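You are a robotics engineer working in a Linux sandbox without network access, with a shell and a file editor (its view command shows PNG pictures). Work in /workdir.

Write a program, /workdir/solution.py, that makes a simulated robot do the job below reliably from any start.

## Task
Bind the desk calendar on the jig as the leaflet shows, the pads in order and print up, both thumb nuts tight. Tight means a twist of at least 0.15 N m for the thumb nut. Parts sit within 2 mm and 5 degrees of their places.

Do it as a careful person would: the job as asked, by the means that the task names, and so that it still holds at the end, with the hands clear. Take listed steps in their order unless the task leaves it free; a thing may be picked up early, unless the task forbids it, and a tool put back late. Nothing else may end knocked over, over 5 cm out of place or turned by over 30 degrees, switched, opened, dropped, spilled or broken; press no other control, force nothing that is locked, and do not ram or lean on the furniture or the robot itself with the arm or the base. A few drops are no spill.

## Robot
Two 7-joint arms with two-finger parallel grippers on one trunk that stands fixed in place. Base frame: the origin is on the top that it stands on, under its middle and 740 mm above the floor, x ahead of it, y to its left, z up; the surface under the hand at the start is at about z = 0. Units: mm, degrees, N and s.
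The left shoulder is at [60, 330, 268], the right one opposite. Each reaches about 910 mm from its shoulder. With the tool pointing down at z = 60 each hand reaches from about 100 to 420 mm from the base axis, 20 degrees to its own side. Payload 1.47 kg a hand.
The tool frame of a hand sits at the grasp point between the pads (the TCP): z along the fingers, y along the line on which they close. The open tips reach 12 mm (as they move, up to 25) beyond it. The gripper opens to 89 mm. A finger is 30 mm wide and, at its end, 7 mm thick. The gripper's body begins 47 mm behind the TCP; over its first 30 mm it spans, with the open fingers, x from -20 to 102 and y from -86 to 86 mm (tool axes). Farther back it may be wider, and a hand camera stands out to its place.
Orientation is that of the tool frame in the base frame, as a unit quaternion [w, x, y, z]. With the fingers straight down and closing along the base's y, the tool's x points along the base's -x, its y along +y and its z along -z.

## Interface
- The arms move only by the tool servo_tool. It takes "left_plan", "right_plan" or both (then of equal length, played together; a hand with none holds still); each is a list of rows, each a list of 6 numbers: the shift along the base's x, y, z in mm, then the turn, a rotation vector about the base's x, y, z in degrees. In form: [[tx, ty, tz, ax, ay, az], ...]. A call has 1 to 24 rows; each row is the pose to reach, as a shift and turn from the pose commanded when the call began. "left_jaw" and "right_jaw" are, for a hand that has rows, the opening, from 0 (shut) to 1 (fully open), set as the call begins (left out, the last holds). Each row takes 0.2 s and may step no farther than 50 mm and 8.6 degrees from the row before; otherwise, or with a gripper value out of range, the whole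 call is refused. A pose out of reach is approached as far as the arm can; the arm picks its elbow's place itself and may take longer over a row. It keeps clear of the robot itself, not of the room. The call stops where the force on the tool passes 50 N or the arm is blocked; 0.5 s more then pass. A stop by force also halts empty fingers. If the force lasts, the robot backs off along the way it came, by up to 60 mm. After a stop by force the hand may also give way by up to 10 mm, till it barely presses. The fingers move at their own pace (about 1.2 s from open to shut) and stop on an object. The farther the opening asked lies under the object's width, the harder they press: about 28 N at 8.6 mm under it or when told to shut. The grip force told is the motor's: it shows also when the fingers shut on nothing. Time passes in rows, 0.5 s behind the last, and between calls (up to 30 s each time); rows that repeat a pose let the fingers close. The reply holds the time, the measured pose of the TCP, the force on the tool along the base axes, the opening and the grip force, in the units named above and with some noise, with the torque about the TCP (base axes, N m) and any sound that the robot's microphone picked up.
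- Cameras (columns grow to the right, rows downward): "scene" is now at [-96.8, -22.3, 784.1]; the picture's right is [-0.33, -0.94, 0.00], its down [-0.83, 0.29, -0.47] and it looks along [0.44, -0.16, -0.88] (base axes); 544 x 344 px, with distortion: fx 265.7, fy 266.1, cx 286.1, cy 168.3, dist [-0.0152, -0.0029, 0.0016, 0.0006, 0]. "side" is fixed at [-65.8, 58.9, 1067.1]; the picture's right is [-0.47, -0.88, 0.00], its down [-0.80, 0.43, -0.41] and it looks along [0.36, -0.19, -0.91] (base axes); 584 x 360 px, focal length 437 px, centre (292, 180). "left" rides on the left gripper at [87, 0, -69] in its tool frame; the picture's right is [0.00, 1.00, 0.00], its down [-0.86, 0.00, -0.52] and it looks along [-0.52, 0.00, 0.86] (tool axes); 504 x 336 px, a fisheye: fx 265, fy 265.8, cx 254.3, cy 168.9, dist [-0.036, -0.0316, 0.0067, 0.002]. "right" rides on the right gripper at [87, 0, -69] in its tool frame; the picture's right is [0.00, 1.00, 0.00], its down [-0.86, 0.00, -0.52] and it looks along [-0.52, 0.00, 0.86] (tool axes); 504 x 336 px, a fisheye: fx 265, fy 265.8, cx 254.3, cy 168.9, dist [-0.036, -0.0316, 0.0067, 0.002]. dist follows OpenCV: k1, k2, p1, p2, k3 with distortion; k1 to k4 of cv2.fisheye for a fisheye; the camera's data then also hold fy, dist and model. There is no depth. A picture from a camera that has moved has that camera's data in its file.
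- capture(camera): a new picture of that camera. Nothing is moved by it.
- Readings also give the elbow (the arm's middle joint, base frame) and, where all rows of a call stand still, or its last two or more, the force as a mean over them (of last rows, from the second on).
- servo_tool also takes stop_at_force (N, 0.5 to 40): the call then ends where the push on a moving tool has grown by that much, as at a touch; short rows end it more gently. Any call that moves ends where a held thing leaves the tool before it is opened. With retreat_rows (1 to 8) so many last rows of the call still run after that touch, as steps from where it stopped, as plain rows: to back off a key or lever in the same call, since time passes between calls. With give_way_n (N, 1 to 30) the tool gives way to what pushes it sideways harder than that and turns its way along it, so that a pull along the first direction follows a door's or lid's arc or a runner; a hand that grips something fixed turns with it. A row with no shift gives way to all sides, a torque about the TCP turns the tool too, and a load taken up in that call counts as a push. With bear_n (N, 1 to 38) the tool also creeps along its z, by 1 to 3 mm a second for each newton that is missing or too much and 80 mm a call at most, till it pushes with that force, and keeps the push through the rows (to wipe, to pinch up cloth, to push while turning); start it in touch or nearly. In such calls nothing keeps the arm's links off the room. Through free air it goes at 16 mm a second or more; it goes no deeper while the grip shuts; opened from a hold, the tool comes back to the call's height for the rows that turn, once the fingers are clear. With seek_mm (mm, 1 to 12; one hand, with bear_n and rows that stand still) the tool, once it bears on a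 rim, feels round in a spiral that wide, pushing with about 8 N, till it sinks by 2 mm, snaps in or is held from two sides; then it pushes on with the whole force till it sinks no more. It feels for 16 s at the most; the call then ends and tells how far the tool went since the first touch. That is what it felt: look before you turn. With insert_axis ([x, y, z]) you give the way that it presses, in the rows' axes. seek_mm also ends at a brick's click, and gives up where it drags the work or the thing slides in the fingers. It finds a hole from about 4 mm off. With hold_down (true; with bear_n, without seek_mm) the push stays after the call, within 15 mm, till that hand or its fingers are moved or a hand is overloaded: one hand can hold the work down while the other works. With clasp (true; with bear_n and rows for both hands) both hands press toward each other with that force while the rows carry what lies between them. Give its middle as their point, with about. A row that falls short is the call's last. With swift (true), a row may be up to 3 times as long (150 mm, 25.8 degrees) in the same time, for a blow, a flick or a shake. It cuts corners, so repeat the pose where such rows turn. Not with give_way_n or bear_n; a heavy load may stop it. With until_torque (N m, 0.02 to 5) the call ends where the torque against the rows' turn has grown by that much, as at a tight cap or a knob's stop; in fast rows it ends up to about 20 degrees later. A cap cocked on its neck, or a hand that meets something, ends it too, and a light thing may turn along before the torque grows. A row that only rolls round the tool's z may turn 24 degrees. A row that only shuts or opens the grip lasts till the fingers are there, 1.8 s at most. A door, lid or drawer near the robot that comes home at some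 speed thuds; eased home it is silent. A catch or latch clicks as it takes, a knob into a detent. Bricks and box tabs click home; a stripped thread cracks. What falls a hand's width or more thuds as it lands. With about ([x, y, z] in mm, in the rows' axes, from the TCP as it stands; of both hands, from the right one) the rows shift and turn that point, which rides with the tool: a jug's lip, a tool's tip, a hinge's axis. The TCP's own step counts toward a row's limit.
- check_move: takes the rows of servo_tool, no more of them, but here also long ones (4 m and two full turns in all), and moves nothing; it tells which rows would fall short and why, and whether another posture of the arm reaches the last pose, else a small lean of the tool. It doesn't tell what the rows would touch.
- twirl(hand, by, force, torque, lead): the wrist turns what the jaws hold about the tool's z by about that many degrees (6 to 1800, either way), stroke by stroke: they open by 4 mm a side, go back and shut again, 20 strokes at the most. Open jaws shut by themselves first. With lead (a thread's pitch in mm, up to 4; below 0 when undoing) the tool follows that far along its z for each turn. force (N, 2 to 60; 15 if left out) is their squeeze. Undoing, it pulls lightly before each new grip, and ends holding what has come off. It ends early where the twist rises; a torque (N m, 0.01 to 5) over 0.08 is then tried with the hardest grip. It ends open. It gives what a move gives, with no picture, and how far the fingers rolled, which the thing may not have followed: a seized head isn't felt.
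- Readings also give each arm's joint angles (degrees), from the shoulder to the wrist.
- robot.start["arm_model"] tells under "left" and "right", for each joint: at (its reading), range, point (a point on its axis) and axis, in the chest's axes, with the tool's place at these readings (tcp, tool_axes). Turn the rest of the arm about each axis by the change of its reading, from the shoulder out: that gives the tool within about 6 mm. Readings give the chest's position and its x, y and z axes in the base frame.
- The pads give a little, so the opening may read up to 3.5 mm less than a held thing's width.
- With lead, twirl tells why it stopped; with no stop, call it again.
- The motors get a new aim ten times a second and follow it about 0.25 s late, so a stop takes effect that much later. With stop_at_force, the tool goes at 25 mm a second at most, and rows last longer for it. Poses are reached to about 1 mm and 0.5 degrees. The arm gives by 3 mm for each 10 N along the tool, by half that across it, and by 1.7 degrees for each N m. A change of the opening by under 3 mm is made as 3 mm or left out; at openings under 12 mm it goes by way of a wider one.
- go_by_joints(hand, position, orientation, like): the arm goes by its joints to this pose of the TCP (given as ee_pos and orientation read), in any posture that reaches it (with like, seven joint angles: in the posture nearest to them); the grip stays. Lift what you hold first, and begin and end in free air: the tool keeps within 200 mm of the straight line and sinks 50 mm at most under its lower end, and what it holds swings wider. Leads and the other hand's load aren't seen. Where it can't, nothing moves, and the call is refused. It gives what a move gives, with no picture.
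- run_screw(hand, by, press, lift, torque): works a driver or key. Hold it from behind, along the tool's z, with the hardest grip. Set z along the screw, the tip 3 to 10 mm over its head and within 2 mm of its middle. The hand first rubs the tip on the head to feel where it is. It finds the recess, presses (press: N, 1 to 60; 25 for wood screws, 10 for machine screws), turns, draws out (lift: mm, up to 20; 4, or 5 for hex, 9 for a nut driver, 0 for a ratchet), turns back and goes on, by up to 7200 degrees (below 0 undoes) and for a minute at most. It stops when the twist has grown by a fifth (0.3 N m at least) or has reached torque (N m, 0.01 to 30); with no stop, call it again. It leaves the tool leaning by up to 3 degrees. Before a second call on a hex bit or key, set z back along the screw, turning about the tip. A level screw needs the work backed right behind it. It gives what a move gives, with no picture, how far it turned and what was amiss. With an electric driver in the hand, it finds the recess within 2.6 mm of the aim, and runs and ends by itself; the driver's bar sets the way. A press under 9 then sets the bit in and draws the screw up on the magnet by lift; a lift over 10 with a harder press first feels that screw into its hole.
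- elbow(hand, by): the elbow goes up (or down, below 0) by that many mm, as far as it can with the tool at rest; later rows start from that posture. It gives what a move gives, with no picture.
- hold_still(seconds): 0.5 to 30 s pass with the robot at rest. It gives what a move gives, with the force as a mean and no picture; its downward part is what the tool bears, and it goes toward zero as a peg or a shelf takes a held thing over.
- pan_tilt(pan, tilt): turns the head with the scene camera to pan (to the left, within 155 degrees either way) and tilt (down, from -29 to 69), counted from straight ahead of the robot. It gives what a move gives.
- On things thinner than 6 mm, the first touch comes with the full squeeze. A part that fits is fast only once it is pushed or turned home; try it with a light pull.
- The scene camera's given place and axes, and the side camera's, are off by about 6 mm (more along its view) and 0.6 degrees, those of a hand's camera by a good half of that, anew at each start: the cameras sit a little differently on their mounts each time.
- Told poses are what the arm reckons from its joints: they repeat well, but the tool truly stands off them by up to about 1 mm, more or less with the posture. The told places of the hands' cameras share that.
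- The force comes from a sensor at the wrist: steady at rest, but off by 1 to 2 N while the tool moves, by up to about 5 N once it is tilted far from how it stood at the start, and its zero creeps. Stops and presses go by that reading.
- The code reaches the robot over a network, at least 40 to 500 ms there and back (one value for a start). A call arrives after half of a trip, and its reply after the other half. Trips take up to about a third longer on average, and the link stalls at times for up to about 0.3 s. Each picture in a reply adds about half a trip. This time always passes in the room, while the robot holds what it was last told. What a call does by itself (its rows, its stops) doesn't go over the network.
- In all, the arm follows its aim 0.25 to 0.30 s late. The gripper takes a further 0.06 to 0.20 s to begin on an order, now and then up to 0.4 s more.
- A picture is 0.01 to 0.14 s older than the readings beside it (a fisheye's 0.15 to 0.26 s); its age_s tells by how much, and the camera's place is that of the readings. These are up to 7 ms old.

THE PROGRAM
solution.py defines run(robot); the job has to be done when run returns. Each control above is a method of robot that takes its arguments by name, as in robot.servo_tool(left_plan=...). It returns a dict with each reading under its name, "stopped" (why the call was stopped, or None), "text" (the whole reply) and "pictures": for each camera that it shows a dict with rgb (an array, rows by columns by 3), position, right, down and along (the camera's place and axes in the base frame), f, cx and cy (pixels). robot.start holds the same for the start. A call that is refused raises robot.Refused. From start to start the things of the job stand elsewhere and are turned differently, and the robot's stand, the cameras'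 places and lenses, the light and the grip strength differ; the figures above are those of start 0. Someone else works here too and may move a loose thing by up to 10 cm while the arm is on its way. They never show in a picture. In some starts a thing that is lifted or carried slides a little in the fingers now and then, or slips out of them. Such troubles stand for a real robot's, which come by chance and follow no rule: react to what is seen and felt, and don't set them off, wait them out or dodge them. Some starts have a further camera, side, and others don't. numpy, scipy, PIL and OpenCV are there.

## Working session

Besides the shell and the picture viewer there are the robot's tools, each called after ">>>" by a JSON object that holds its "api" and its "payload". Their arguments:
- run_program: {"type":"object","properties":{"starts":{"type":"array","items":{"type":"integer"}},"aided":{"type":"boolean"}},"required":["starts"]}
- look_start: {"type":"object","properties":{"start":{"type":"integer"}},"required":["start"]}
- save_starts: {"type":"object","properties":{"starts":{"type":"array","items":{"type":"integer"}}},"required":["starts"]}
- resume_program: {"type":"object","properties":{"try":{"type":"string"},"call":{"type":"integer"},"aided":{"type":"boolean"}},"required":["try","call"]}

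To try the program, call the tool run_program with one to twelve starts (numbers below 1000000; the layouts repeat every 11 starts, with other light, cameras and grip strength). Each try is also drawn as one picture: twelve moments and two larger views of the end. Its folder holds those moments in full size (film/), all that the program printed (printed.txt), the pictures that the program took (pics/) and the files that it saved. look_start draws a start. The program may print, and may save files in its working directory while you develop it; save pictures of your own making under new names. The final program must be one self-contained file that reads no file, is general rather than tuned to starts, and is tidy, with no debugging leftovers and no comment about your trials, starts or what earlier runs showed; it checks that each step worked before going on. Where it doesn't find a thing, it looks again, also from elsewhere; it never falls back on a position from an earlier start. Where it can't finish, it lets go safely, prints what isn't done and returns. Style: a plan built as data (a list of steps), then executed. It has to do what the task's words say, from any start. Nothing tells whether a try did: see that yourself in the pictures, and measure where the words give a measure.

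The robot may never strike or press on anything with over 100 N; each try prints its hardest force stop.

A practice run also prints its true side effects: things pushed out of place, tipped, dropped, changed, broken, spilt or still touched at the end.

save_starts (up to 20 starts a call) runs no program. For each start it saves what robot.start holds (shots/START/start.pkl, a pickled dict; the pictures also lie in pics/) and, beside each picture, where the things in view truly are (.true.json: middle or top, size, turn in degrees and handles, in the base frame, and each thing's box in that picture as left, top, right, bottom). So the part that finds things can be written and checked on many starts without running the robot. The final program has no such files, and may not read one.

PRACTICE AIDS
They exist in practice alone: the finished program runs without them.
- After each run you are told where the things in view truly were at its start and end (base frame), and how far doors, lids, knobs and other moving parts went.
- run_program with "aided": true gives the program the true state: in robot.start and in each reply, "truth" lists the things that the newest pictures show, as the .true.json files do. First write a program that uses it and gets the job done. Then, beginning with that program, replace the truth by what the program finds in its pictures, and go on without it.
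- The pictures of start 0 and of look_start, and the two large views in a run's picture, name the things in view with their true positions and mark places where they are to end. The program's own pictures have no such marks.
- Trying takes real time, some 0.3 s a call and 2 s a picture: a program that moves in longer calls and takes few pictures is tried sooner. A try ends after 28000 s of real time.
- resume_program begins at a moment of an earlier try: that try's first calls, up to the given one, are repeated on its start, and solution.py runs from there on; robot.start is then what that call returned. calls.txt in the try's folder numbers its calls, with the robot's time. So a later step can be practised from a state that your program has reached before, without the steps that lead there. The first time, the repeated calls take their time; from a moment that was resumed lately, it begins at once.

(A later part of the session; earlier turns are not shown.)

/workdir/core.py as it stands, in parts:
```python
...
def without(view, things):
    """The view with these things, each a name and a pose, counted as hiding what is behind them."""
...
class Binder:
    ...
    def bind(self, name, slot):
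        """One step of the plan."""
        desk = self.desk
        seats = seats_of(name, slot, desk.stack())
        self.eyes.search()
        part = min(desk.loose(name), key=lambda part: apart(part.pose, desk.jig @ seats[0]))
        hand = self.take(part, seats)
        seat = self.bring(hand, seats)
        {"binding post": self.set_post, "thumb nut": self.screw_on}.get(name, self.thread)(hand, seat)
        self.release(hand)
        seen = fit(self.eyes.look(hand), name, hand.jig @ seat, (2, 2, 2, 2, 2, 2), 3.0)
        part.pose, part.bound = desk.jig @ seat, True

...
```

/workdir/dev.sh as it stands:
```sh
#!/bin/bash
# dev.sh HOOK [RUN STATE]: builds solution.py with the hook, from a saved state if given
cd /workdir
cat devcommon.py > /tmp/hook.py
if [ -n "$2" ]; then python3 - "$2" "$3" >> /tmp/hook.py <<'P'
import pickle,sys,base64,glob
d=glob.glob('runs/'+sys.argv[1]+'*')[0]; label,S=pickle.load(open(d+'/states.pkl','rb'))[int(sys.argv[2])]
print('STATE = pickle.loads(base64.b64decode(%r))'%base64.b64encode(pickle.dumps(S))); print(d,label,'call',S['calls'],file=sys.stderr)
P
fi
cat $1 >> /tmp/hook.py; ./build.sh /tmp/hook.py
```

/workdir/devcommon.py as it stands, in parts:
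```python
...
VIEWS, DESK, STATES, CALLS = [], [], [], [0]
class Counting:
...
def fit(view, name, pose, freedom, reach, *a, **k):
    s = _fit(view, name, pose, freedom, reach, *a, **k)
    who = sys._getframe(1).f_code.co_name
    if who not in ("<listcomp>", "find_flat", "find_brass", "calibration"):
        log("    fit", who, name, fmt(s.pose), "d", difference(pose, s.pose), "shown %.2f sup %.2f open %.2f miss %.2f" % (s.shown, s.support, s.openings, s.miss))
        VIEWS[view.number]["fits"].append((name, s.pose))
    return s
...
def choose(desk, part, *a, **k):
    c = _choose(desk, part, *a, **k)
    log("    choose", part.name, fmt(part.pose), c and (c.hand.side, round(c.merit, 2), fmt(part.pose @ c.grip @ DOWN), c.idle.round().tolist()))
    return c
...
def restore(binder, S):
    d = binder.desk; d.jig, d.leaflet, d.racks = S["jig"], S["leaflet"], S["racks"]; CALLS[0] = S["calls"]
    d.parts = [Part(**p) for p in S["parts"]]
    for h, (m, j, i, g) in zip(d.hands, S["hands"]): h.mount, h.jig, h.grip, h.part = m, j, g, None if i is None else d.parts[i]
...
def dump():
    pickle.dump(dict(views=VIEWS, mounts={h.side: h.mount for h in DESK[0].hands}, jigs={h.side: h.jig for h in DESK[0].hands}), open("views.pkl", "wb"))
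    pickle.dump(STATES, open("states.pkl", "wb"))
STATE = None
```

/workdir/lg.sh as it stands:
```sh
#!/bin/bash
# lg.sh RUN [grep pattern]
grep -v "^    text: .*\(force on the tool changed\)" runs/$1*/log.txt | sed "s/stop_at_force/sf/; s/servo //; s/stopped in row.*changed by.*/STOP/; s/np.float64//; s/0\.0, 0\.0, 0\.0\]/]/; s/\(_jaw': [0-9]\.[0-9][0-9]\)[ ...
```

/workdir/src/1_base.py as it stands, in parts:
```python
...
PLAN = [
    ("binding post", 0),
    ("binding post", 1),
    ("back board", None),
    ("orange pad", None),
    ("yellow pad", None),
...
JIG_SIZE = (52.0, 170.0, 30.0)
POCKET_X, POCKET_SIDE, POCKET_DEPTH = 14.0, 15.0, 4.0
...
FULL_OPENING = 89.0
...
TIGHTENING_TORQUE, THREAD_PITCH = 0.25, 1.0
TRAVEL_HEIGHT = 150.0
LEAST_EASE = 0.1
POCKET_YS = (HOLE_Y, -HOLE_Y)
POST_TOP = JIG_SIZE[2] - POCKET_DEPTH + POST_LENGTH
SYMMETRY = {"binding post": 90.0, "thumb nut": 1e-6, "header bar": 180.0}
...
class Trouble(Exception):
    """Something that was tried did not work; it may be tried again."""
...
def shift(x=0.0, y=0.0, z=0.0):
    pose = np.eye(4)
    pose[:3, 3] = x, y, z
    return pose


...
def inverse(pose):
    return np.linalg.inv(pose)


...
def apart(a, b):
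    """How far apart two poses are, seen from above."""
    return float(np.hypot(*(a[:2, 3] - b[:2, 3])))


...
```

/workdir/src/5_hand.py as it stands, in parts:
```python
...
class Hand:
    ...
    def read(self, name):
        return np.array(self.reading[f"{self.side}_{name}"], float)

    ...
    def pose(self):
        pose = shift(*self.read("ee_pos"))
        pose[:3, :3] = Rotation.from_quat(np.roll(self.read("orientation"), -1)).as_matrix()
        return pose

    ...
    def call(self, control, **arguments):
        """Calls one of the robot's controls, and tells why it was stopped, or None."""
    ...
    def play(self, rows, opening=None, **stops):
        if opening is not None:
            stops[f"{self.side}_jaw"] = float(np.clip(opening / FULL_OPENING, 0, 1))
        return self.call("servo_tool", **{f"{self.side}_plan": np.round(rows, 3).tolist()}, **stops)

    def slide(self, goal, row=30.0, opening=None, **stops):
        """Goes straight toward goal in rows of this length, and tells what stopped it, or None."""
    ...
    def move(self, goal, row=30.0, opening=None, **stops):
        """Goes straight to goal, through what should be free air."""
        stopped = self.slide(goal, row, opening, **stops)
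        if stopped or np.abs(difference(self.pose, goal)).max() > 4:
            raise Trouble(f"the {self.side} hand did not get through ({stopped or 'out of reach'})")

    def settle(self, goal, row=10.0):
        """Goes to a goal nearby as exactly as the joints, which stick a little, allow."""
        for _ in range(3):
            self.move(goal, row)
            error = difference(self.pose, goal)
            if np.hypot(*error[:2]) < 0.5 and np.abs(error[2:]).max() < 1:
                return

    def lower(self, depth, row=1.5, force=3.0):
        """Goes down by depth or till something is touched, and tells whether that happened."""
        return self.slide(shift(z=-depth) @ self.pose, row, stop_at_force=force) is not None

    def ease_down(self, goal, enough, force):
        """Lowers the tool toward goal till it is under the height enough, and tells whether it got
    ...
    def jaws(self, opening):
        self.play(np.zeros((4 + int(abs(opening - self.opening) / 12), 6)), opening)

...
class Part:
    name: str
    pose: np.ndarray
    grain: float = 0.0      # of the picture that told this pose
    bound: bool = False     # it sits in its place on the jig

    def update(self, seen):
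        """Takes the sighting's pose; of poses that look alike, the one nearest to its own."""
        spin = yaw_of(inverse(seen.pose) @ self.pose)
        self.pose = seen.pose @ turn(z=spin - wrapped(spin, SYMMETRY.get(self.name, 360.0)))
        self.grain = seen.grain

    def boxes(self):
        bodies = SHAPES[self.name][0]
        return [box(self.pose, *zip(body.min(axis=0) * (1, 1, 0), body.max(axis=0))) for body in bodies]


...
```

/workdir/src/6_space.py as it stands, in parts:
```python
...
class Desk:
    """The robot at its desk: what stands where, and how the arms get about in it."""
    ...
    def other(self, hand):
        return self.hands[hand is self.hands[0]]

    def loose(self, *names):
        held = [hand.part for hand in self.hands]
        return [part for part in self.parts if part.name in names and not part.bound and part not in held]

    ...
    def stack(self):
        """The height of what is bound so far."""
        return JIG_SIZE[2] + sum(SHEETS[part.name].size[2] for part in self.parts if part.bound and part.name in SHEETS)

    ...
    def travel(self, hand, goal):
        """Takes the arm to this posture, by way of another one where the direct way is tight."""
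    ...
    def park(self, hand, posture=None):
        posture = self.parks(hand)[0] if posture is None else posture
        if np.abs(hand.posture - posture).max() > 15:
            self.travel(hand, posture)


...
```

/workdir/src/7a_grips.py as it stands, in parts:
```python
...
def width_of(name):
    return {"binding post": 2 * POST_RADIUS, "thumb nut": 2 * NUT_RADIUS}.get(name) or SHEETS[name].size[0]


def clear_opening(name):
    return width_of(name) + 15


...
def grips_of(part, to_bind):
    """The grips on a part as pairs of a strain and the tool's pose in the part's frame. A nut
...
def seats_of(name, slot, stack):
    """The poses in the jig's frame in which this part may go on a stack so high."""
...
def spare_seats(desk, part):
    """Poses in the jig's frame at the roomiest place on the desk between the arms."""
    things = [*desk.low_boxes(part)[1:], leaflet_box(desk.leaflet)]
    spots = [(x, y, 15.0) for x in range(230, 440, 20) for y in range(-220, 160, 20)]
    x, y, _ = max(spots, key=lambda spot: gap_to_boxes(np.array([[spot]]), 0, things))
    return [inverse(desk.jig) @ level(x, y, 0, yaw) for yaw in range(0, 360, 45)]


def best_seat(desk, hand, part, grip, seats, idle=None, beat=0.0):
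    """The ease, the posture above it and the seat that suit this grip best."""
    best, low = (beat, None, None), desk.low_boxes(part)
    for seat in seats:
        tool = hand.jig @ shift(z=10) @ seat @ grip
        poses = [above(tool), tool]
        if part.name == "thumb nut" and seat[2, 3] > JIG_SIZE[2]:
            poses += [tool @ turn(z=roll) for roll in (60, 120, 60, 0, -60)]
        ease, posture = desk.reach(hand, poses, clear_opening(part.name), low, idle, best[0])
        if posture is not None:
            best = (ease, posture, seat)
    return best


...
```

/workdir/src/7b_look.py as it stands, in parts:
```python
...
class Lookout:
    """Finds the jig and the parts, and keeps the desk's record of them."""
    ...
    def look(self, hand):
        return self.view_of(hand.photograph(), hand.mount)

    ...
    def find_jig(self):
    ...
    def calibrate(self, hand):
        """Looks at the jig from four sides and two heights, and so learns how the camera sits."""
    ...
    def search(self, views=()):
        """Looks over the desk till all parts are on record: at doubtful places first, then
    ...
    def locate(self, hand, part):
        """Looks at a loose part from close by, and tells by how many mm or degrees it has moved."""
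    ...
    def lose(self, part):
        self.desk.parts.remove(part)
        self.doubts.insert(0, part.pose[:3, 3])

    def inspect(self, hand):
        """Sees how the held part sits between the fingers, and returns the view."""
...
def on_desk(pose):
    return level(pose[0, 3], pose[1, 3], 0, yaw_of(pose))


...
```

```bash
cd /workdir && cat > src/8_job.py <<'P'


# ---------------------------------------------------------------- the job

class Binder:
    """Carries out the steps of the plan."""

    def __init__(self, robot):
        self.desk = Desk(robot)
        self.eyes = Lookout(self.desk)
        self.mishaps = []

    def persist(self, action, *arguments):
        """Tries a step till it has worked."""
        for _ in range(TRIES):
            try:
                return action(*arguments)
            except Trouble as trouble:
                print(f"Trying again: {trouble}.")
                self.recover()
        raise Trouble(f"it failed {TRIES} times")

    def recover(self):
        """Frees the hands after a trouble; what they still hold stays in them."""
        for hand in self.desk.hands:
            if hand.part and hand.opening < width_of(hand.part.name) - 4.5:
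                part, hand.part = hand.part, None
                part.pose = hand.pose @ inverse(hand.grip)
                self.eyes.lose(part)
            if hand.part is None and hand.pose[2, 3] < TRAVEL_HEIGHT - 20:
                hand.jaws(min(FULL_OPENING, hand.opening + 15))
            hand.slide(shift(z=max(0.0, TRAVEL_HEIGHT - hand.pose[2, 3])) @ hand.pose, 9.0)

    def prepare(self):
        if self.desk.jig is None:
            self.eyes.find_jig()
        self.eyes.search([view for hand in self.desk.hands if hand.jig is None for view in self.eyes.calibrate(hand)])

    def bind(self, name, slot):
        """One step of the plan."""
        desk = self.desk
        seats = seats_of(name, slot, desk.stack())
        hand = next((hand for hand in desk.hands if hand.part), None) or self.fetch(name, seats)
        part, seat = hand.part, self.bring(hand, seats)
        {"binding post": self.set_post, "thumb nut": self.screw_on}.get(name, self.thread)(hand, seat)
        self.release(hand)
        seen = fit(self.eyes.look(hand), name, hand.jig @ seat, (2, 2, 2, 2, 2, 2), 3.0)
        part.pose, part.bound = desk.jig @ seat, True

    def fetch(self, name, seats):
        """Takes the nearest part of this name, by way of a better place if it lies awkwardly, and
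        returns the hand that holds it."""
        desk = self.desk
        self.eyes.search()
        part = min(desk.loose(name), key=lambda part: apart(part.pose, desk.jig @ seats[0]))
        direct = choose(desk, part, seats, grips_of(part, True), self.mishaps)
        if direct is None or direct.merit < 0.5 and name == "thumb nut":
            spare = spare_seats(desk, part)
            relay = choose(desk, part, spare, grips_of(part, False), self.mishaps)
            if relay and (direct is None or relay.merit > direct.merit + 0.1) and apart(part.pose, desk.jig @ spare[0]) > 15:
                hand = self.take(part, spare, False)
                self.put_down(hand, self.bring(hand, spare))
        return self.take(part, seats, True)

    def take(self, part, seats, to_bind):
        """Picks the part up so that it can go to one of the seats, and returns the hand."""
        desk, name = self.desk, part.name
        for _ in range(4):
            choice = choose(desk, part, seats, grips_of(part, to_bind), self.mishaps)
            if choice is None:
                raise Trouble(f"no hand can take the {name}")
            hand = choice.hand
            desk.park(desk.other(hand), choice.idle)
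            desk.travel(hand, choice.posture)
            if self.eyes.locate(hand, part) < 8:
                hand.move(shift(z=35) @ part.pose @ choice.grip, 20.0, clear_opening(name))
                if self.eyes.locate(hand, part) < 8:
                    break
        else:
            raise Trouble(f"the {name} does not stay in one place")
        self.mishaps.append(choice.key)
        tool = part.pose @ choice.grip
        hand.settle(shift(z=25) @ tool)
        if hand.slide(tool, 4.0, stop_at_force=6.0) and hand.pose[2, 3] > tool[2, 3] + 2.5:
            raise Trouble(f"the fingers met something on their way to the {name}")
        hand.jaws(max(0.0, width_of(name) - 9))
        if not -4.5 < hand.opening - width_of(name) < 3:
            raise Trouble(f"the fingers did not close on the {name}")
        hand.part, hand.grip = part, inverse(part.pose) @ hand.pose
        hand.move(shift(z=25) @ hand.pose, 6.0)
        self.eyes.inspect(hand)
        self.mishaps.pop()
        return hand

    def bring(self, hand, seats):
        """Carries the held part to above the seat that suits best, and returns that seat."""
        _, posture, seat = best_seat(self.desk, hand, hand.part, hand.grip, seats)
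        if posture is None:
            raise Trouble(f"the {hand.part.name} cannot reach its place as it is held")
        self.desk.travel(hand, posture)
        self.eyes.inspect(hand)
        return seat

    def release(self, hand):
        part, hand.part = hand.part, None
        hand.jaws(clear_opening(part.name))
        hand.move(shift(z=45) @ hand.pose, 9.0)

    def put_down(self, hand, seat):
        """Sets the held part down on the desk."""
        hand.move(hand.jig @ shift(z=10) @ seat @ hand.grip, 20.0)
        if not hand.lower(18):
            raise Trouble(f"the {hand.part.name} does not meet the desk")
        hand.part.pose = on_desk(hand.pose @ inverse(hand.grip))
        self.release(hand)

    def set_post(self, hand, seat):
        """Stands the post on the jig beside its pocket, to feel the top and to see both at one
        level, then lowers it into the pocket."""
        name = hand.part.name
        beside = shift(0, -20 * np.sign(seat[1, 3]), POCKET_DEPTH) @ seat
        hand.move(hand.jig @ shift(z=8) @ beside @ hand.grip, 20.0)
        if not hand.lower(16):
            raise Trouble("the post does not meet the jig")
        top, view = hand.pose[2, 3], self.eyes.look(hand)
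        post = hand.pose @ inverse(hand.grip)
        jig = fit(without(view, [(name, post)]), "jig", hand.jig, (2, 2, 1, 0.3, 0.3, 0.5), 2.0).pose
        post[2, 3] = jig[2, 3] + JIG_SIZE[2]
        hand.grip = inverse(fit(view, name, post, (2, 2, 0, 1, 1, 5), 2.0).pose) @ hand.pose
        hand.move(shift(z=3) @ hand.pose)
        if not hand.ease_down(jig @ shift(z=-3) @ seat @ hand.grip, top - POCKET_DEPTH + 1.5, 3.0):
            raise Trouble("the post does not go into its pocket")

    def thread(self, hand, seat):
        """Lowers a sheet over both posts, till the fingertips are just above the stack."""
        over = shift(z=POST_TOP - seat[2, 3]) @ seat
        hand.move(hand.jig @ shift(z=12) @ over @ hand.grip, 20.0)
        self.eyes.inspect(hand)
        hand.move(hand.jig @ shift(z=5) @ over @ hand.grip)
        goal = hand.jig @ shift(z=3) @ seat @ hand.grip
        if not hand.ease_down(goal, goal[2, 3] + 2.5, 7.0):
            raise Trouble("the sheet does not go down the posts")

    def screw_on(self, hand, seat):
        """Sets the nut on its post, starts it under a light push, and spins it down till it is tight."""
        over = shift(z=POST_TOP - seat[2, 3]) @ seat
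        hand.move(hand.jig @ shift(z=10) @ over @ hand.grip, 20.0)
        self.eyes.inspect(hand)
        hand.settle(hand.jig @ shift(z=4) @ over @ hand.grip)
        if not hand.lower(14, 1.0, 4.0):
            raise Trouble("the nut does not meet its post")
        for _ in range(3):
            hand.play([(0, 0, 0, 0, 0, -8 * row) for row in range(1, 9)], bear_n=5)
        for _ in range(6):
            stopped = hand.call("twirl", hand=hand.side, by=720, torque=TIGHTENING_TORQUE, lead=THREAD_PITCH)
            self.eyes.inspect(hand)
            if stopped:
                return
        raise Trouble("the nut does not get tight")

    def stand_clear(self):
        for hand in self.desk.hands:
            self.desk.park(hand)
P
cat > src/9_run.py <<'P'


def run(robot):
    binder = Binder(robot)
    to_do = list(PLAN)
    try:
        binder.persist(binder.prepare)
        while to_do:
            binder.persist(binder.bind, *to_do[0])
            del to_do[0]
        print("The calendar is bound.")
    except Trouble as trouble:
        print(f"Not finished ({trouble}). Still to go on the jig: {', '.join(name for name, _ in to_do)}.")
    binder.stand_clear()
P
cat > dev_job.py <<'P'
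_run = run
def run(robot):
    global Binder
    B = Binder
    def make(r):
        b = B(r)
        if STATE: restore(b, STATE); del PLAN_LEFT[:sum(p.bound for p in b.desk.parts)]
        return b
    Binder = make
    try: _run(Counting(robot))
    except Exception:
        traceback.print_exc(limit=-3)
    print("calls", CALLS[0], "views", len(VIEWS), "time", DESK[0].hands[0].reading["time"], "cpu", round(time.process_time()))
    dump()
P
python3 - <<'P'
def sub(path, a, b):
    s=open(path).read(); assert s.count(a)==1,(path,a,s.count(a)); open(path,'w').write(s.replace(a,b))
sub('/workdir/src/1_base.py','LEAST_EASE = 0.1\n','LEAST_EASE = 0.1\nTRIES = 6\n')
sub('/workdir/src/7a_grips.py','for roll in (60, 120, 60, 0, -60)]','for roll in (65, 130, 195)]')
sub('/workdir/dev_job.py','; del PLAN_LEFT[:sum(p.bound for p in b.desk.parts)]','')
sub('/workdir/src/9_run.py','''    to_do = list(PLAN)
''','')
sub('/workdir/src/9_run.py','''        while to_do:
            binder.persist(binder.bind, *to_do[0])
            del to_do[0]
''','''        while binder.to_do():
            binder.persist(binder.bind, *binder.to_do()[0])
''')
sub('/workdir/src/9_run.py','in to_do)','in binder.to_do())')
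sub('/workdir/src/8_job.py','''    def persist(self''','''    def to_do(self):
        """The steps of the plan whose part is not in its place yet."""
        done = [part.step for part in self.desk.parts]
        return [step for step in PLAN if step not in done]

    def persist(self''')
sub('/workdir/src/8_job.py','part.pose, part.bound = desk.jig @ seat, True','part.pose, part.step = desk.jig @ seat, (name, slot)')
sub('/workdir/src/5_hand.py','''    bound: bool = False     # it sits in its place on the jig
''','''    step: tuple = None      # the step of the plan that has bound it, if any
''')
P
sed -i 's/part\.bound/part.step/g' src/*.py; sed -i 's/p\.bound/p.step/g' devcommon.py; ./dev.sh dev_job.py
```

```text
(no output)
```

>>> {"api": "run_program", "payload": {"starts": [0,1,2]}}

```text
start 0: the program ran to its end; ended at 956 s after 398 calls; force stops 0; side effects: none; picture: runs/017_start0/film.png
truly, at the start (base frame, mm): back board middle [345.0, -456.0, 19.0], turned -83.0 degrees; orange pad middle [241.0, 215.0, 20.0], turned -91.0 degrees; yellow pad middle [437.0, -444.0, 20.0], turned -83.0 degrees; pink pad middle [427.0, 212.0, 20.0], turned -91.0 degrees; blue pad middle [252.0, -467.0, 20.0], turned -83.0 degrees; green cover middle [334.0, 214.0, 19.0], turned -91.0 degrees; walnut header bar middle [205.0, -90.0, 5.0], turned -87.0 degrees; binding post middle [384.0, -262.0, 25.0], turned -76.0 degrees; binding post middle [393.0, -104.0, 25.0], turned 145.0 degrees; thumb nut middle [114.0, -30.0, 7.0], turned 180.0 degrees; thumb nut middle [275.0, 21.0, 7.0], turned -56.0 degrees; leaflet middle [591.0, -110.0, 133.0], turned -90.0 degrees; pad board middle [345.0, -456.0, 9.0], turned -83.0 degrees;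 pad board middle [334.0, 214.0, 9.0], turned -91.0 degrees; pocket notebook middle [597.0, -580.0, 6.0], turned -86.0 degrees
truly, at the end (base frame, mm): back board middle [282.0, -175.0, 31.0], turned -90.0 degrees; orange pad middle [282.0, -175.0, 36.0], turned -90.0 degrees; yellow pad middle [282.0, -175.0, 42.0], turned -90.0 degrees; pink pad middle [283.0, -175.0, 48.0], turned -90.0 degrees; blue pad middle [283.0, -175.0, 54.0], turned -90.0 degrees; green cover middle [283.0, -175.0, 58.0], turned -90.0 degrees; walnut header bar middle [301.0, -175.0, 64.0], turned -90.0 degrees; binding post middle [300.0, -220.0, 51.0], turned 176.0 degrees; binding post middle [300.0, -130.0, 51.0], turned 86.0 degrees; thumb nut middle [300.0, -220.0, 75.0], turned -160.0 degrees; thumb nut middle [300.0, -130.0, 75.0], turned -142.0 degrees; pad board middle [334.0, 214.0, 9.0], turned -91.0 degrees; pad board middle [345.0, -456.0, 9.0], turned -83.0 degrees; twine ball middle [627.0, 390.0, 37.0], turned -86.0 degrees; pocket notebook middle [597.0, -580.0, 6.0], turned -86.0 degrees; scented candle middle [603.0, 160.0, 600.0], turned -93.0 degrees
Trying again: the left hand did not get through (out of reach).
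The calendar is bound.
calls 398 views 95 time 956.2 cpu 92

start 1: the program ran to its end; ended at 955 s after 377 calls; force stops 0; side effects: none; picture: runs/017_start1/film.png
truly, at the start (base frame, mm): back board middle [329.0, -464.0, 19.0], turned -104.0 degrees; orange pad middle [241.0, 255.0, 20.0], turned -99.0 degrees; yellow pad middle [419.0, -486.0, 20.0], turned -104.0 degrees; pink pad middle [425.0, 225.0, 20.0], turned -99.0 degrees; blue pad middle [238.0, -442.0, 20.0], turned -104.0 degrees; green cover middle [333.0, 240.0, 19.0], turned -99.0 degrees; walnut header bar middle [354.0, -1.0, 5.0], turned -113.0 degrees; binding post middle [346.0, -188.0, 25.0], turned 123.0 degrees; binding post middle [199.0, -21.0, 25.0], turned 57.0 degrees; thumb nut middle [149.0, -281.0, 7.0], turned 55.0 degrees; thumb nut middle [401.0, -283.0, 7.0], turned -42.0 degrees; leaflet middle [573.0, -106.0, 133.0], turned -88.0 degrees; pad board middle [329.0, -464.0, 9.0], turned -104.0 degrees; pad board middle [333.0, 240.0, 9.0], turned -99.0 degrees; scented candle middle [610.0, 267.0, 600.0], turned -80.0 degrees
truly, at the end (base frame, mm): back board middle [283.0, -176.0, 31.0], turned -90.0 degrees; orange pad middle [282.0, -176.0, 36.0], turned -90.0 degrees; yellow pad middle [282.0, -175.0, 42.0], turned -89.0 degrees; pink pad middle [282.0, -175.0, 48.0], turned -89.0 degrees; blue pad middle [282.0, -175.0, 54.0], turned -90.0 degrees; green cover middle [283.0, -175.0, 58.0], turned -89.0 degrees; walnut header bar middle [300.0, -175.0, 64.0], turned -89.0 degrees; binding post middle [300.0, -130.0, 51.0], turned 87.0 degrees; binding post middle [301.0, -220.0, 51.0], turned 0.0 degrees; thumb nut middle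 [149.0, -281.0, 7.0], turned 55.0 degrees; thumb nut middle [300.0, -130.0, 75.0], turned -103.0 degrees; pad board middle [333.0, 240.0, 9.0], turned -99.0 degrees; pad board middle [329.0, -464.0, 9.0], turned -104.0 degrees; twine ball middle [627.0, 390.0, 37.0], turned -86.0 degrees; pocket notebook middle [597.0, -580.0, 6.0], turned -86.0 degrees; scented candle middle [610.0, 267.0, 600.0], turned -80.0 degrees
Trying again: the robot refused go_by_joints: it found no way there; nothing moved.
Trying again: the robot refused go_by_joints: it found no way there; nothing moved.
Trying again: the robot refused go_by_joints: it found no way there; nothing moved.
Trying again: the robot refused go_by_joints: it found no way there; nothing moved.
Trying again: the robot refused go_by_joints: it found no way there; nothing moved.
Trying again: the robot refused go_by_joints: it found no way there; nothing moved.
Not finished (it failed 6 times). Still to go on the jig: thumb nut.
calls 377 views 84 time 954.8 cpu 917

start 2: the program ran to its end; ended at 938 s after 421 calls; force stops 0; side effects: none; picture: runs/017_start2/film.png
truly, at the start (base frame, mm): back board middle [334.0, -465.0, 19.0], turned -92.0 degrees; orange pad middle [283.0, 225.0, 20.0], turned -86.0 degrees; yellow pad middle [427.0, -468.0, 20.0], turned -92.0 degrees; pink pad middle [469.0, 238.0, 20.0], turned -86.0 degrees; blue pad middle [241.0, -461.0, 20.0], turned -92.0 degrees; green cover middle [376.0, 231.0, 19.0], turned -86.0 degrees; walnut header bar middle [359.0, -304.0, 5.0], turned -166.0 degrees; binding post middle [323.0, -157.0, 25.0], turned -25.0 degrees; binding post middle [315.0, -49.0, 25.0], turned -147.0 degrees; thumb nut middle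 [406.0, 25.0, 7.0], turned -109.0 degrees; thumb nut middle [209.0, -195.0, 7.0], turned 102.0 degrees; leaflet middle [589.0, -154.0, 133.0], turned -90.0 degrees; pad board middle [334.0, -465.0, 9.0], turned -92.0 degrees; pad board middle [376.0, 231.0, 9.0], turned -86.0 degrees; pocket notebook middle [597.0, -580.0, 6.0], turned -86.0 degrees
truly, at the end (base frame, mm): back board middle [282.0, -176.0, 31.0], turned -90.0 degrees; orange pad middle [282.0, -175.0, 36.0], turned -90.0 degrees; yellow pad middle [282.0, -176.0, 42.0], turned -90.0 degrees; pink pad middle [282.0, -176.0, 48.0], turned -90.0 degrees; blue pad middle [282.0, -175.0, 54.0], turned -90.0 degrees; green cover middle [282.0, -176.0, 58.0], turned -90.0 degrees; walnut header bar middle [300.0, -175.0, 64.0], turned -90.0 degrees; binding post middle [300.0, -130.0, 51.0], turned -4.0 degrees; binding post middle [300.0, -220.0, 51.0], turned 176.0 degrees; thumb nut middle [300.0, -220.0, 75.0], turned 132.0 degrees; thumb nut middle [300.0, -130.0, 75.0], turned 79.0 degrees; pad board middle [376.0, 231.0, 9.0], turned -86.0 degrees; pad board middle [334.0, -465.0, 9.0], turned -92.0 degrees; twine ball middle [627.0, 390.0, 37.0], turned -86.0 degrees; pocket notebook middle [597.0, -580.0, 6.0], turned -86.0 degrees
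Trying again: the binding post is no longer where it was.
The calendar is bound.
calls 421 views 100 time 938.2 cpu 106
```

View /workdir/runs/017_start0/film.png

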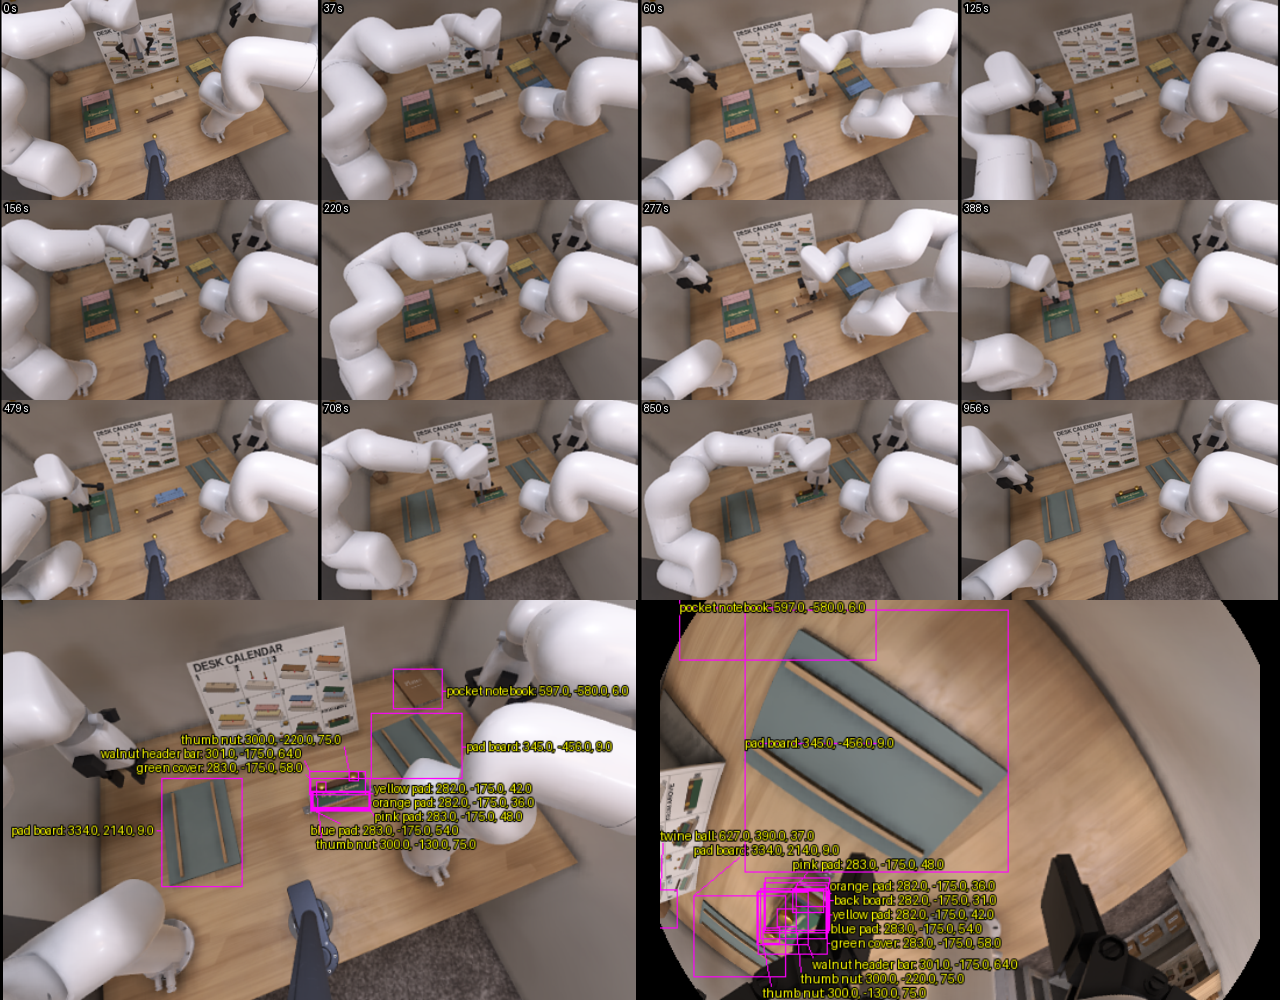

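```bash
cd /workdir; ./lg.sh 017_start0 "." 200 | grep -B7 -A3 TROUBLE; echo; ./lg.sh 017_start2 "." 200 | grep -B9 -A12 TROUBLE; echo;  ./lg.sh 017_start1 "." 200 | grep -m1 -B14 -A3 TROUBLE; ./lg.sh 017_start0 "capture" 400 | head -2
```

```text
306 536s l (2, [0.0, 0.0, 2.0, ])  -> (300.1 -152.1 94.4 | -0.1 0.1 90.0) F [-0.2, 1.0, 4.6] M [-0.03, -0.05, 0.0] o 17.9 
307 537s l (2, [0.2, -0.4, 0.0, -0.2, 0.1, 0.3])  -> (300.2 -151.7 94.6 | 0.0 0.5 90.4) F [-0.1, 0.8, 4.8] M [0.0, -0.05, 0.0] o 17.9 
308 538s l (2, [0.1, -0.8, -0.2, 0.2, 0.0, -0.1])  -> (300.4 -152.5 94.5 | 0.3 0.3 90.4) F [-0.1, 1.6, 6.0] M [0.06, -0.04, 0.0] o 17.9 
309 540s l (3, [-0.1, 0.0, -3.6, 0.0, -0.3, -0.1]) {'sf': 7.0} -> (300.8 -153.2 94.5 | 0.0 0.3 90.4) F [-0.8, 3.2, 10.6] M [0.07, -0.04, 0.0] o 17.9 
310 541s l (2, [0.0, 0.0, 2.0, ])  -> (300.6 -152.8 94.4 | 0.1 0.4 90.5) F [-0.1, 2.2, 7.4] M [0.01, -0.04, 0.0] o 17.9 
311 542s l (2, [0.2, 1.7, 0.0, 0.1, -0.0, -0.4])  -> (300.5 -152.5 94.5 | -0.3 0.3 90.0) F [-0.1, 1.1, 6.9] M [-0.19, -0.03, 0.04] o 17.9 
312 543s l (2, [0.3, 1.4, -0.1, 0.0, 0.4, 0.1])  -> (300.2 -149.0 89.0 | 0.6 -0.0 90.0) F [-0.2, 0.3, -0.2] M [-0.14, -0.05, 0.01] o 17.9 
!!! TROUBLE the left hand did not get through (out of reach)
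313 546s l (8, [0.0, 0.0, 61.0, ])  -> (299.7 -149.0 150.3 | 0.5 -0.0 90.0) F [-0.1, 0.9, -0.5] M [-0.13, -0.01, 0.0] o 17.9 
314 547s r (2, [0.0, 0.0, 0.0, ])  -> (293.9 -563.4 230.8 | 0.0 -0.0 135.0) F [0.1, -0.1, 0.0] M [0.03, -0.01, -0.01] o 70.7 
===== 18 ('bind', 'header bar', None) call 314 cpu 83

    choose binding post (323.6 -157.2 0.0 | 0.0 0.0 62.7) ('left', (0.6), '(335.0 -156.7 55.9 | 0.0 15.0 2.7)', [-45.0, -28.0, 0.0, 143.0, -0.0, 65.0, 0.0])
87 capture {'camera': 'left'} view 25 
    seen binding post (323.7 -157.2 0.0 | 0.0 0.0 63.7) grain 0.91 sup 0.86
    seen binding post (314.9 -49.0 -0.0 | 0.0 0.0 34.5) grain 1.00 sup 1.00
88 164s l (4, [0.2, 0.3, -59.1, 0.1, -0.1, -1.4]) {'left_jaw': 0.23} -> (335.3 -155.8 91.0 | 0.0 14.9 3.8) F [0.3, 0.1, 0.4] M [0.0, 0.03, -0.01] o 21.3 
89 capture {'camera': 'left'} view 26 
    seen thumb nut (403.8 22.5 -0.0 | 0.0 0.0 0.0) grain 1.09 sup 1.00
    seen binding post (315.3 -48.9 -0.1 | 0.0 0.0 34.0) grain 0.81 sup 1.00
    fit locate binding post (324.0 -157.2 -0.0 | 0.0 0.0 63.6) d [ 0.24  0.   -0.05  0.    0.   -0.05] shown 1.00 sup 0.68 open 0.00 miss 0.65
!!! TROUBLE the binding post is no longer where it was
90 167s l (5, [0.0, 0.0, 0.0, ]) {'left_jaw': 0.40} -> (335.4 -155.8 90.6 | 0.2 15.1 3.8) F [0.3, 0.0, 0.1] M [0.02, 0.05, -0.01] o 35.9 
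91 170s l (8, [0.0, 0.0, 59.4, ])  -> (335.0 -156.2 150.7 | 0.0 14.9 3.8) F [0.1, 0.0, 0.3] M [0.01, 0.01, -0.01] o 35.9 
92 171s r (2, [0.0, 0.0, 0.0, ])  -> (210.4 -550.2 220.2 | -0.1 0.1 135.0) F [0.1, 0.1, -0.1] M [-0.01, 0.01, 0.01] o 88.9 
===== 1 ('bind', 'binding post', 0) call 92 cpu 65
93 172s go_by l   -> (324.0 -156.5 220.0 | 0.1 0.1 0.0) F [0.0, -0.3, -0.1] M [0.06, 0.0, -0.01] o 35.9 
94 hold_still {'seconds': 0.5} view 27 
95 capture {'camera': 'left'} view 27 
    seen binding post (323.7 -157.1 -0.0 | 0.0 0.0 58.9) grain 1.13 sup 0.78
    choose binding post (323.7 -157.1 -0.0 | 0.0 0.0 58.9) ('left', (0.63), '(335.1 -157.3 55.8 | 0.0 15.0 -1.1)', [-45.0, -28.0, 0.0, 143.0, -0.0, 65.0, 0.0])
    choose binding post (323.7 -157.1 -0.0 | 0.0 0.0 58.9) ('left', (0.63), '(335.1 -157.3 55.8 | 0.0 15.0 -1.1)', [-45.0, -28.0, 0.0, 143.0, -0.0, 65.0, 0.0])
96 176s go_by l   -> (334.7 -156.8 150.4 | 0.1 14.7 -1.4) F [0.2, 0.3, 0.0] M [-0.02, 0.03, 0.01] o 35.9 
97 hold_still {'seconds': 0.5} view 28 

    fit inspect thumb nut (300.5 -127.6 68.2 | -1.0 0.6 -140.8) d [ 0.14  0.68  0.17 -0.33  0.08  0.  ] shown 1.00 sup 0.93 open 0.00 miss 0.33
349 741s r (4, [0.0, 0.0, 0.0, ]) {'right_jaw': 0.42} -> (299.9 -129.9 97.9 | 0.6 0.7 -95.7) F [-0.7, 0.6, 0.8] M [-0.11, -0.12, -0.03] o 38.1 
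350 743s r (7, [0.0, 0.0, 45.0, ])  -> (299.8 -129.5 143.0 | 0.6 0.7 -95.7) F [-0.6, 0.4, 0.8] M [-0.07, -0.1, -0.03] o 38.1 
351 capture {'camera': 'right'} view 83 
    fit bind thumb nut (300.3 -128.3 68.7 | -0.2 -0.4 -150.0) d [-0.    1.58 -0.27 -0.05  0.39 -0.04] shown 1.00 sup 0.95 open 0.00 miss 0.35
===== 20 ('bind', 'thumb nut', 1) call 351 cpu 93
    choose thumb nut (154.2 -288.6 -0.0 | 0.0 0.0 0.0) None
    choose thumb nut (154.2 -288.6 -0.0 | 0.0 0.0 0.0) ('left', (0.12), '(161.2 -288.6 28.5 | 0.0 -0.0 180.0)', [10.0, -28.0, 0.0, 143.0, 0.0, 65.0, 0.0])
    choose thumb nut (154.2 -288.6 -0.0 | 0.0 0.0 0.0) ('left', (0.12), '(161.2 -288.6 28.5 | 0.0 -0.0 180.0)', [10.0, -28.0, 0.0, 143.0, 0.0, 65.0, 0.0])
352 774s r (2, [0.0, 0.0, 7.0, ])  -> (300.0 -129.5 150.2 | 0.6 0.7 -95.7) F [-0.5, 0.5, 0.7] M [-0.09, -0.08, -0.02] o 38.1 
353 776s go_by r   -> (385.7 -273.2 230.5 | 0.1 0.1 -170.1) F [-0.9, 0.6, 0.8] M [-0.1, -0.15, -0.02] o 38.1 
354 hold_still {'seconds': 0.5} view 84 
355 782s go_by l   -> (177.7 -150.3 188.6 | 1.3 -3.2 170.6) F [-0.5, 0.6, 0.7] M [-0.08, -0.08, 0.0] o 33.2 
356 go_by_joints REFUSED it found no way there; nothing moved
!!! TROUBLE the robot refused go_by_joints: it found no way there; nothing moved
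357 784s l (2, [0.0, 0.0, 0.0, ])  -> (177.7 -150.3 188.6 | 1.2 -3.2 170.6) F [-0.6, 0.6, 0.8] M [-0.08, -0.09, 0.01] o 33.2 
358 785s r (2, [0.0, 0.0, 0.0, ])  -> (385.4 -272.5 230.2 | 0.2 0.1 -169.8) F [-0.9, 0.5, 1.0] M [-0.09, -0.15, -0.02] o 38.1 
===== 21 ('bind', 'thumb nut', 1) call 358 cpu 231
5 capture {'camera': 'left'} view 1 ['stopped', 'text', 'taken', 'pictures']
7 capture {'camera': 'left'} view 2 ['stopped', 'text', 'taken', 'pictures']
```

```bash
cd /workdir && for s in 0 1 2; do ls -l --time-style=full-iso runs/017_start$s/ | awk '{print $7,$9}' | grep -E "log|film.png|calls|views" | tr '\n' ' '; ls -l --time-style=full-iso runs/017_start$s/pics | awk '{print $7,$9}' | sed -n '2p;40p;100p;$p' | tr '\n' ' '; echo; done; ./lg.sh 017_start0 "=====" 100 | tr '\n' ';'; ./lg.sh 017_start0 "." 190 | awk '/header bar., None\) call/{c++} c>=1' | sed -n '18,48p'
```

```text
00:00:00.000000000 calls.txt 00:00:00.000000000 film.png 10:12:36.635019013 log.txt 10:12:36.739019008 views.pkl 00:00:00.000000000 000_left.json 00:00:00.000000000 065_right.json 00:00:00.000000000 215_right.json 00:00:00.000000000 446_left.png 
00:00:00.000000000 calls.txt 00:00:00.000000000 film.png 10:17:33.639005675 log.txt 10:17:33.687005673 views.pkl 00:00:00.000000000 000_left.json 00:00:00.000000000 066_right.json 00:00:00.000000000 216_right.json 00:00:00.000000000 398_right.png 
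00:00:00.000000000 calls.txt 00:00:00.000000000 film.png 10:13:15.007017290 log.txt 10:13:15.171017283 views.pkl 00:00:00.000000000 000_left.json 00:00:00.000000000 065_right.json 00:00:00.000000000 207_left.json 00:00:00.000000000 468_left.png 
===== 0 ('bind', 'binding post', 0) call 71 cpu 59;===== 1 ('set_post',) call 86 cpu 60;===== 2 ('bind', 'binding post', 1) call 95 cpu 60;===== 3 ('set_post',) call 110 cpu 61;===== 4 ('bind', 'back board', None) call 121 cpu 61;===== 5 ('thread',) call 140 cpu 63;===== 6 ('bind', 'orange pad', None) call 149 cpu 64;===== 7 ('thread',) call 167 cpu 68;===== 8 ('bind', 'yellow pad', None) call 176 cpu 68;===== 9 ('thread',) call 191 cpu 70;===== 10 ('bind', 'pink pad', None) call 199 cpu 70;===== 11 ('thread',) call 218 cpu 74;===== 12 ('bind', 'blue pad', None) call 226 cpu 74;===== 13 ('thread',) call 244 cpu 77;===== 14 ('bind', 'green cover', None) call 252 cpu 77;===== 15 ('thread',) call 271 cpu 79;===== 16 ('bind', 'header bar', None) call 280 cpu 80;===== 17 ('thread',) call 297 cpu 82;===== 18 ('bind', 'header bar', None) call 314 cpu 83;===== 19 ('thread',) call 317 cpu 83;===== 20 ('bind', 'thumb nut', 0) call 327 cpu 83;===== 21 ('screw_on',) call 344 cpu 85;===== 22 ('bind', 'thumb nut', 1) call 362 cpu 86;===== 23 ('screw_on',) call 377 cpu 91;289 511s l (2, [0.1, 0.7, -0.1, 0.0, -0.3, 0.0])  -> (203.6 -65.6 53.1 | -0.2 0.1 92.8) F [-0.1, 0.9, -0.3] M [-0.12, -0.01, 0.0] o 33.3 
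290 513s l (8, [-0.0, -0.3, -24.9, 0.1, 0.2, 0.0]) {'sf': 6.0} -> (203.3 -66.1 27.6 | -0.2 0.0 92.8) F [-0.5, 0.5, -0.2] M [-0.07, -0.07, 0.0] o 33.3 
291 516s l (6, [0.0, 0.0, 0.0, ]) {'left_jaw': 0.10} -> (203.5 -66.3 27.7 | -0.0 -0.2 92.8) F [-0.4, 0.9, -0.2] M [-0.13, -0.05, 0.0] o 17.9 
292 518s l (6, [0.0, 0.0, 25.0, ])  -> (203.2 -66.1 53.3 | -0.0 -0.2 92.8) F [-0.4, 0.8, -0.5] M [-0.11, -0.05, 0.0] o 17.9 
293 capture {'camera': 'left'} view 71 
    fit inspect header bar (204.2 -89.2 26.0 | 0.2 0.1 -177.2) d [-0.23 -0.54  0.3  -0.15 -0.07  0.02] shown 0.59 sup 0.98 open 0.78 miss 0.36
294 520s l (5, [0.0, 0.0, 96.7, ])  -> (203.6 -66.6 150.4 | 0.1 -0.1 92.8) F [-0.2, 0.8, -0.5] M [-0.11, -0.04, 0.0] o 17.9 
295 522s go_by l   -> (300.4 -151.3 149.8 | 0.3 -0.3 90.3) F [-0.3, 0.6, -0.1] M [-0.08, -0.04, 0.0] o 17.9 
296 hold_still {'seconds': 0.5} view 72 
297 capture {'camera': 'left'} view 72 
    fit inspect header bar (300.3 -174.8 122.1 | -0.8 -0.2 -179.8) d [-0.05 -0.38 -0.37  0.92 -0.04 -0.18] shown 0.59 sup 0.94 open 0.76 miss 0.45
===== 17 ('thread',) call 297 cpu 82
298 525s l (3, [-0.3, 0.6, -34.5, -0.8, -0.2, -0.1])  -> (299.9 -150.5 115.1 | -0.2 0.3 90.0) F [-0.1, 0.8, -0.2] M [-0.12, -0.01, 0.0] o 17.9 
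299 capture {'camera': 'left'} view 73 
    fit inspect header bar (299.8 -173.4 87.2 | 0.0 0.2 -179.9) d [-0.01  0.9  -0.42 -0.33  0.05  0.17] shown 0.52 sup 0.96 open 0.72 miss 0.40
300 527s l (2, [0.4, -1.3, -6.2, 0.0, 0.2, 0.0])  -> (300.2 -151.8 109.0 | -0.2 0.3 90.0) F [-0.4, 1.1, -0.2] M [-0.16, -0.06, 0.0] o 17.9 
301 528s l (2, [0.1, 0.0, 0.0, 0.0, 0.2, 0.0])  -> (300.4 -151.7 109.0 | 0.2 0.2 90.2) F [-0.2, 1.0, -0.3] M [-0.14, -0.02, 0.0] o 17.9 
302 531s l (11, [-0.1, -0.1, -18.1, -0.0, -0.2, -0.1]) {'sf': 7.0} -> (301.0 -152.8 94.7 | 0.2 -0.0 90.0) F [-0.8, 2.4, 4.8] M [0.02, -0.02, 0.01] o 17.9 
303 532s l (2, [0.0, 0.0, 2.0, ])  -> (300.7 -152.8 94.7 | 0.2 0.1 90.2) F [-0.2, 1.9, 3.4] M [-0.01, -0.02, 0.01] o 17.9 
304 533s l (2, [-0.8, 1.4, 0.0, -0.2, -0.2, 0.1])  -> (300.2 -151.5 94.7 | -0.2 0.7 90.0) F [-0.2, 0.6, 3.0] M [-0.04, -0.05, -0.01] o 17.9 
305 535s l (3, [-0.3, 0.1, -3.8, 0.5, 0.3, 0.2]) {'sf': 7.0} -> (300.0 -152.2 94.4 | -0.1 0.1 90.0) F [0.2, 1.4, 7.3] M [0.06, -0.03, 0.0] o 17.9 
306 536s l (2, [0.0, 0.0, 2.0, ])  -> (300.1 -152.1 94.4 | -0.1 0.1 90.0) F [-0.2, 1.0, 4.6] M [-0.03, -0.05, 0.0] o 17.9 
307 537s l (2, [0.2, -0.4, 0.0, -0.2, 0.1, 0.3])  -> (300.2 -151.7 94.6 | 0.0 0.5 90.4) F [-0.1, 0.8, 4.8] M [0.0, -0.05, 0.0] o 17.9 
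308 538s l (2, [0.1, -0.8, -0.2, 0.2, 0.0, -0.1])  -> (300.4 -152.5 94.5 | 0.3 0.3 90.4) F [-0.1, 1.6, 6.0] M [0.06, -0.04, 0.0] o 17.9 
309 540s l (3, [-0.1, 0.0, -3.6, 0.0, -0.3, -0.1]) {'sf': 7.0} -> (300.8 -153.2 94.5 | 0.0 0.3 90.4) F [-0.8, 3.2, 10.6] M [0.07, -0.04, 0.0] o 17.9 
310 541s l (2, [0.0, 0.0, 2.0, ])  -> (300.6 -152.8 94.4 | 0.1 0.4 90.5) F [-0.1, 2.2, 7.4] M [0.01, -0.04, 0.0] o 17.9 
311 542s l (2, [0.2, 1.7, 0.0, 0.1, -0.0, -0.4])  -> (300.5 -152.5 94.5 | -0.3 0.3 90.0) F [-0.1, 1.1, 6.9] M [-0.19, -0.03, 0.04] o 17.9 
312 543s l (2, [0.3, 1.4, -0.1, 0.0, 0.4, 0.1])  -> (300.2 -149.0 89.0 | 0.6 -0.0 90.0) F [-0.2, 0.3, -0.2] M [-0.14, -0.05, 0.01] o 17.9 
!!! TROUBLE the left hand did not get through (out of reach)
313 546s l (8, [0.0, 0.0, 61.0, ])  -> (299.7 -149.0 150.3 | 0.5 -0.0 90.0) F [-0.1, 0.9, -0.5] M [-0.13, -0.01, 0.0] o 17.9 
314 547s r (2, [0.0, 0.0, 0.0, ])  -> (293.9 -563.4 230.8 | 0.0 -0.0 135.0) F [0.1, -0.1, 0.0] M [0.03, -0.01, -0.01] o 70.7 
```

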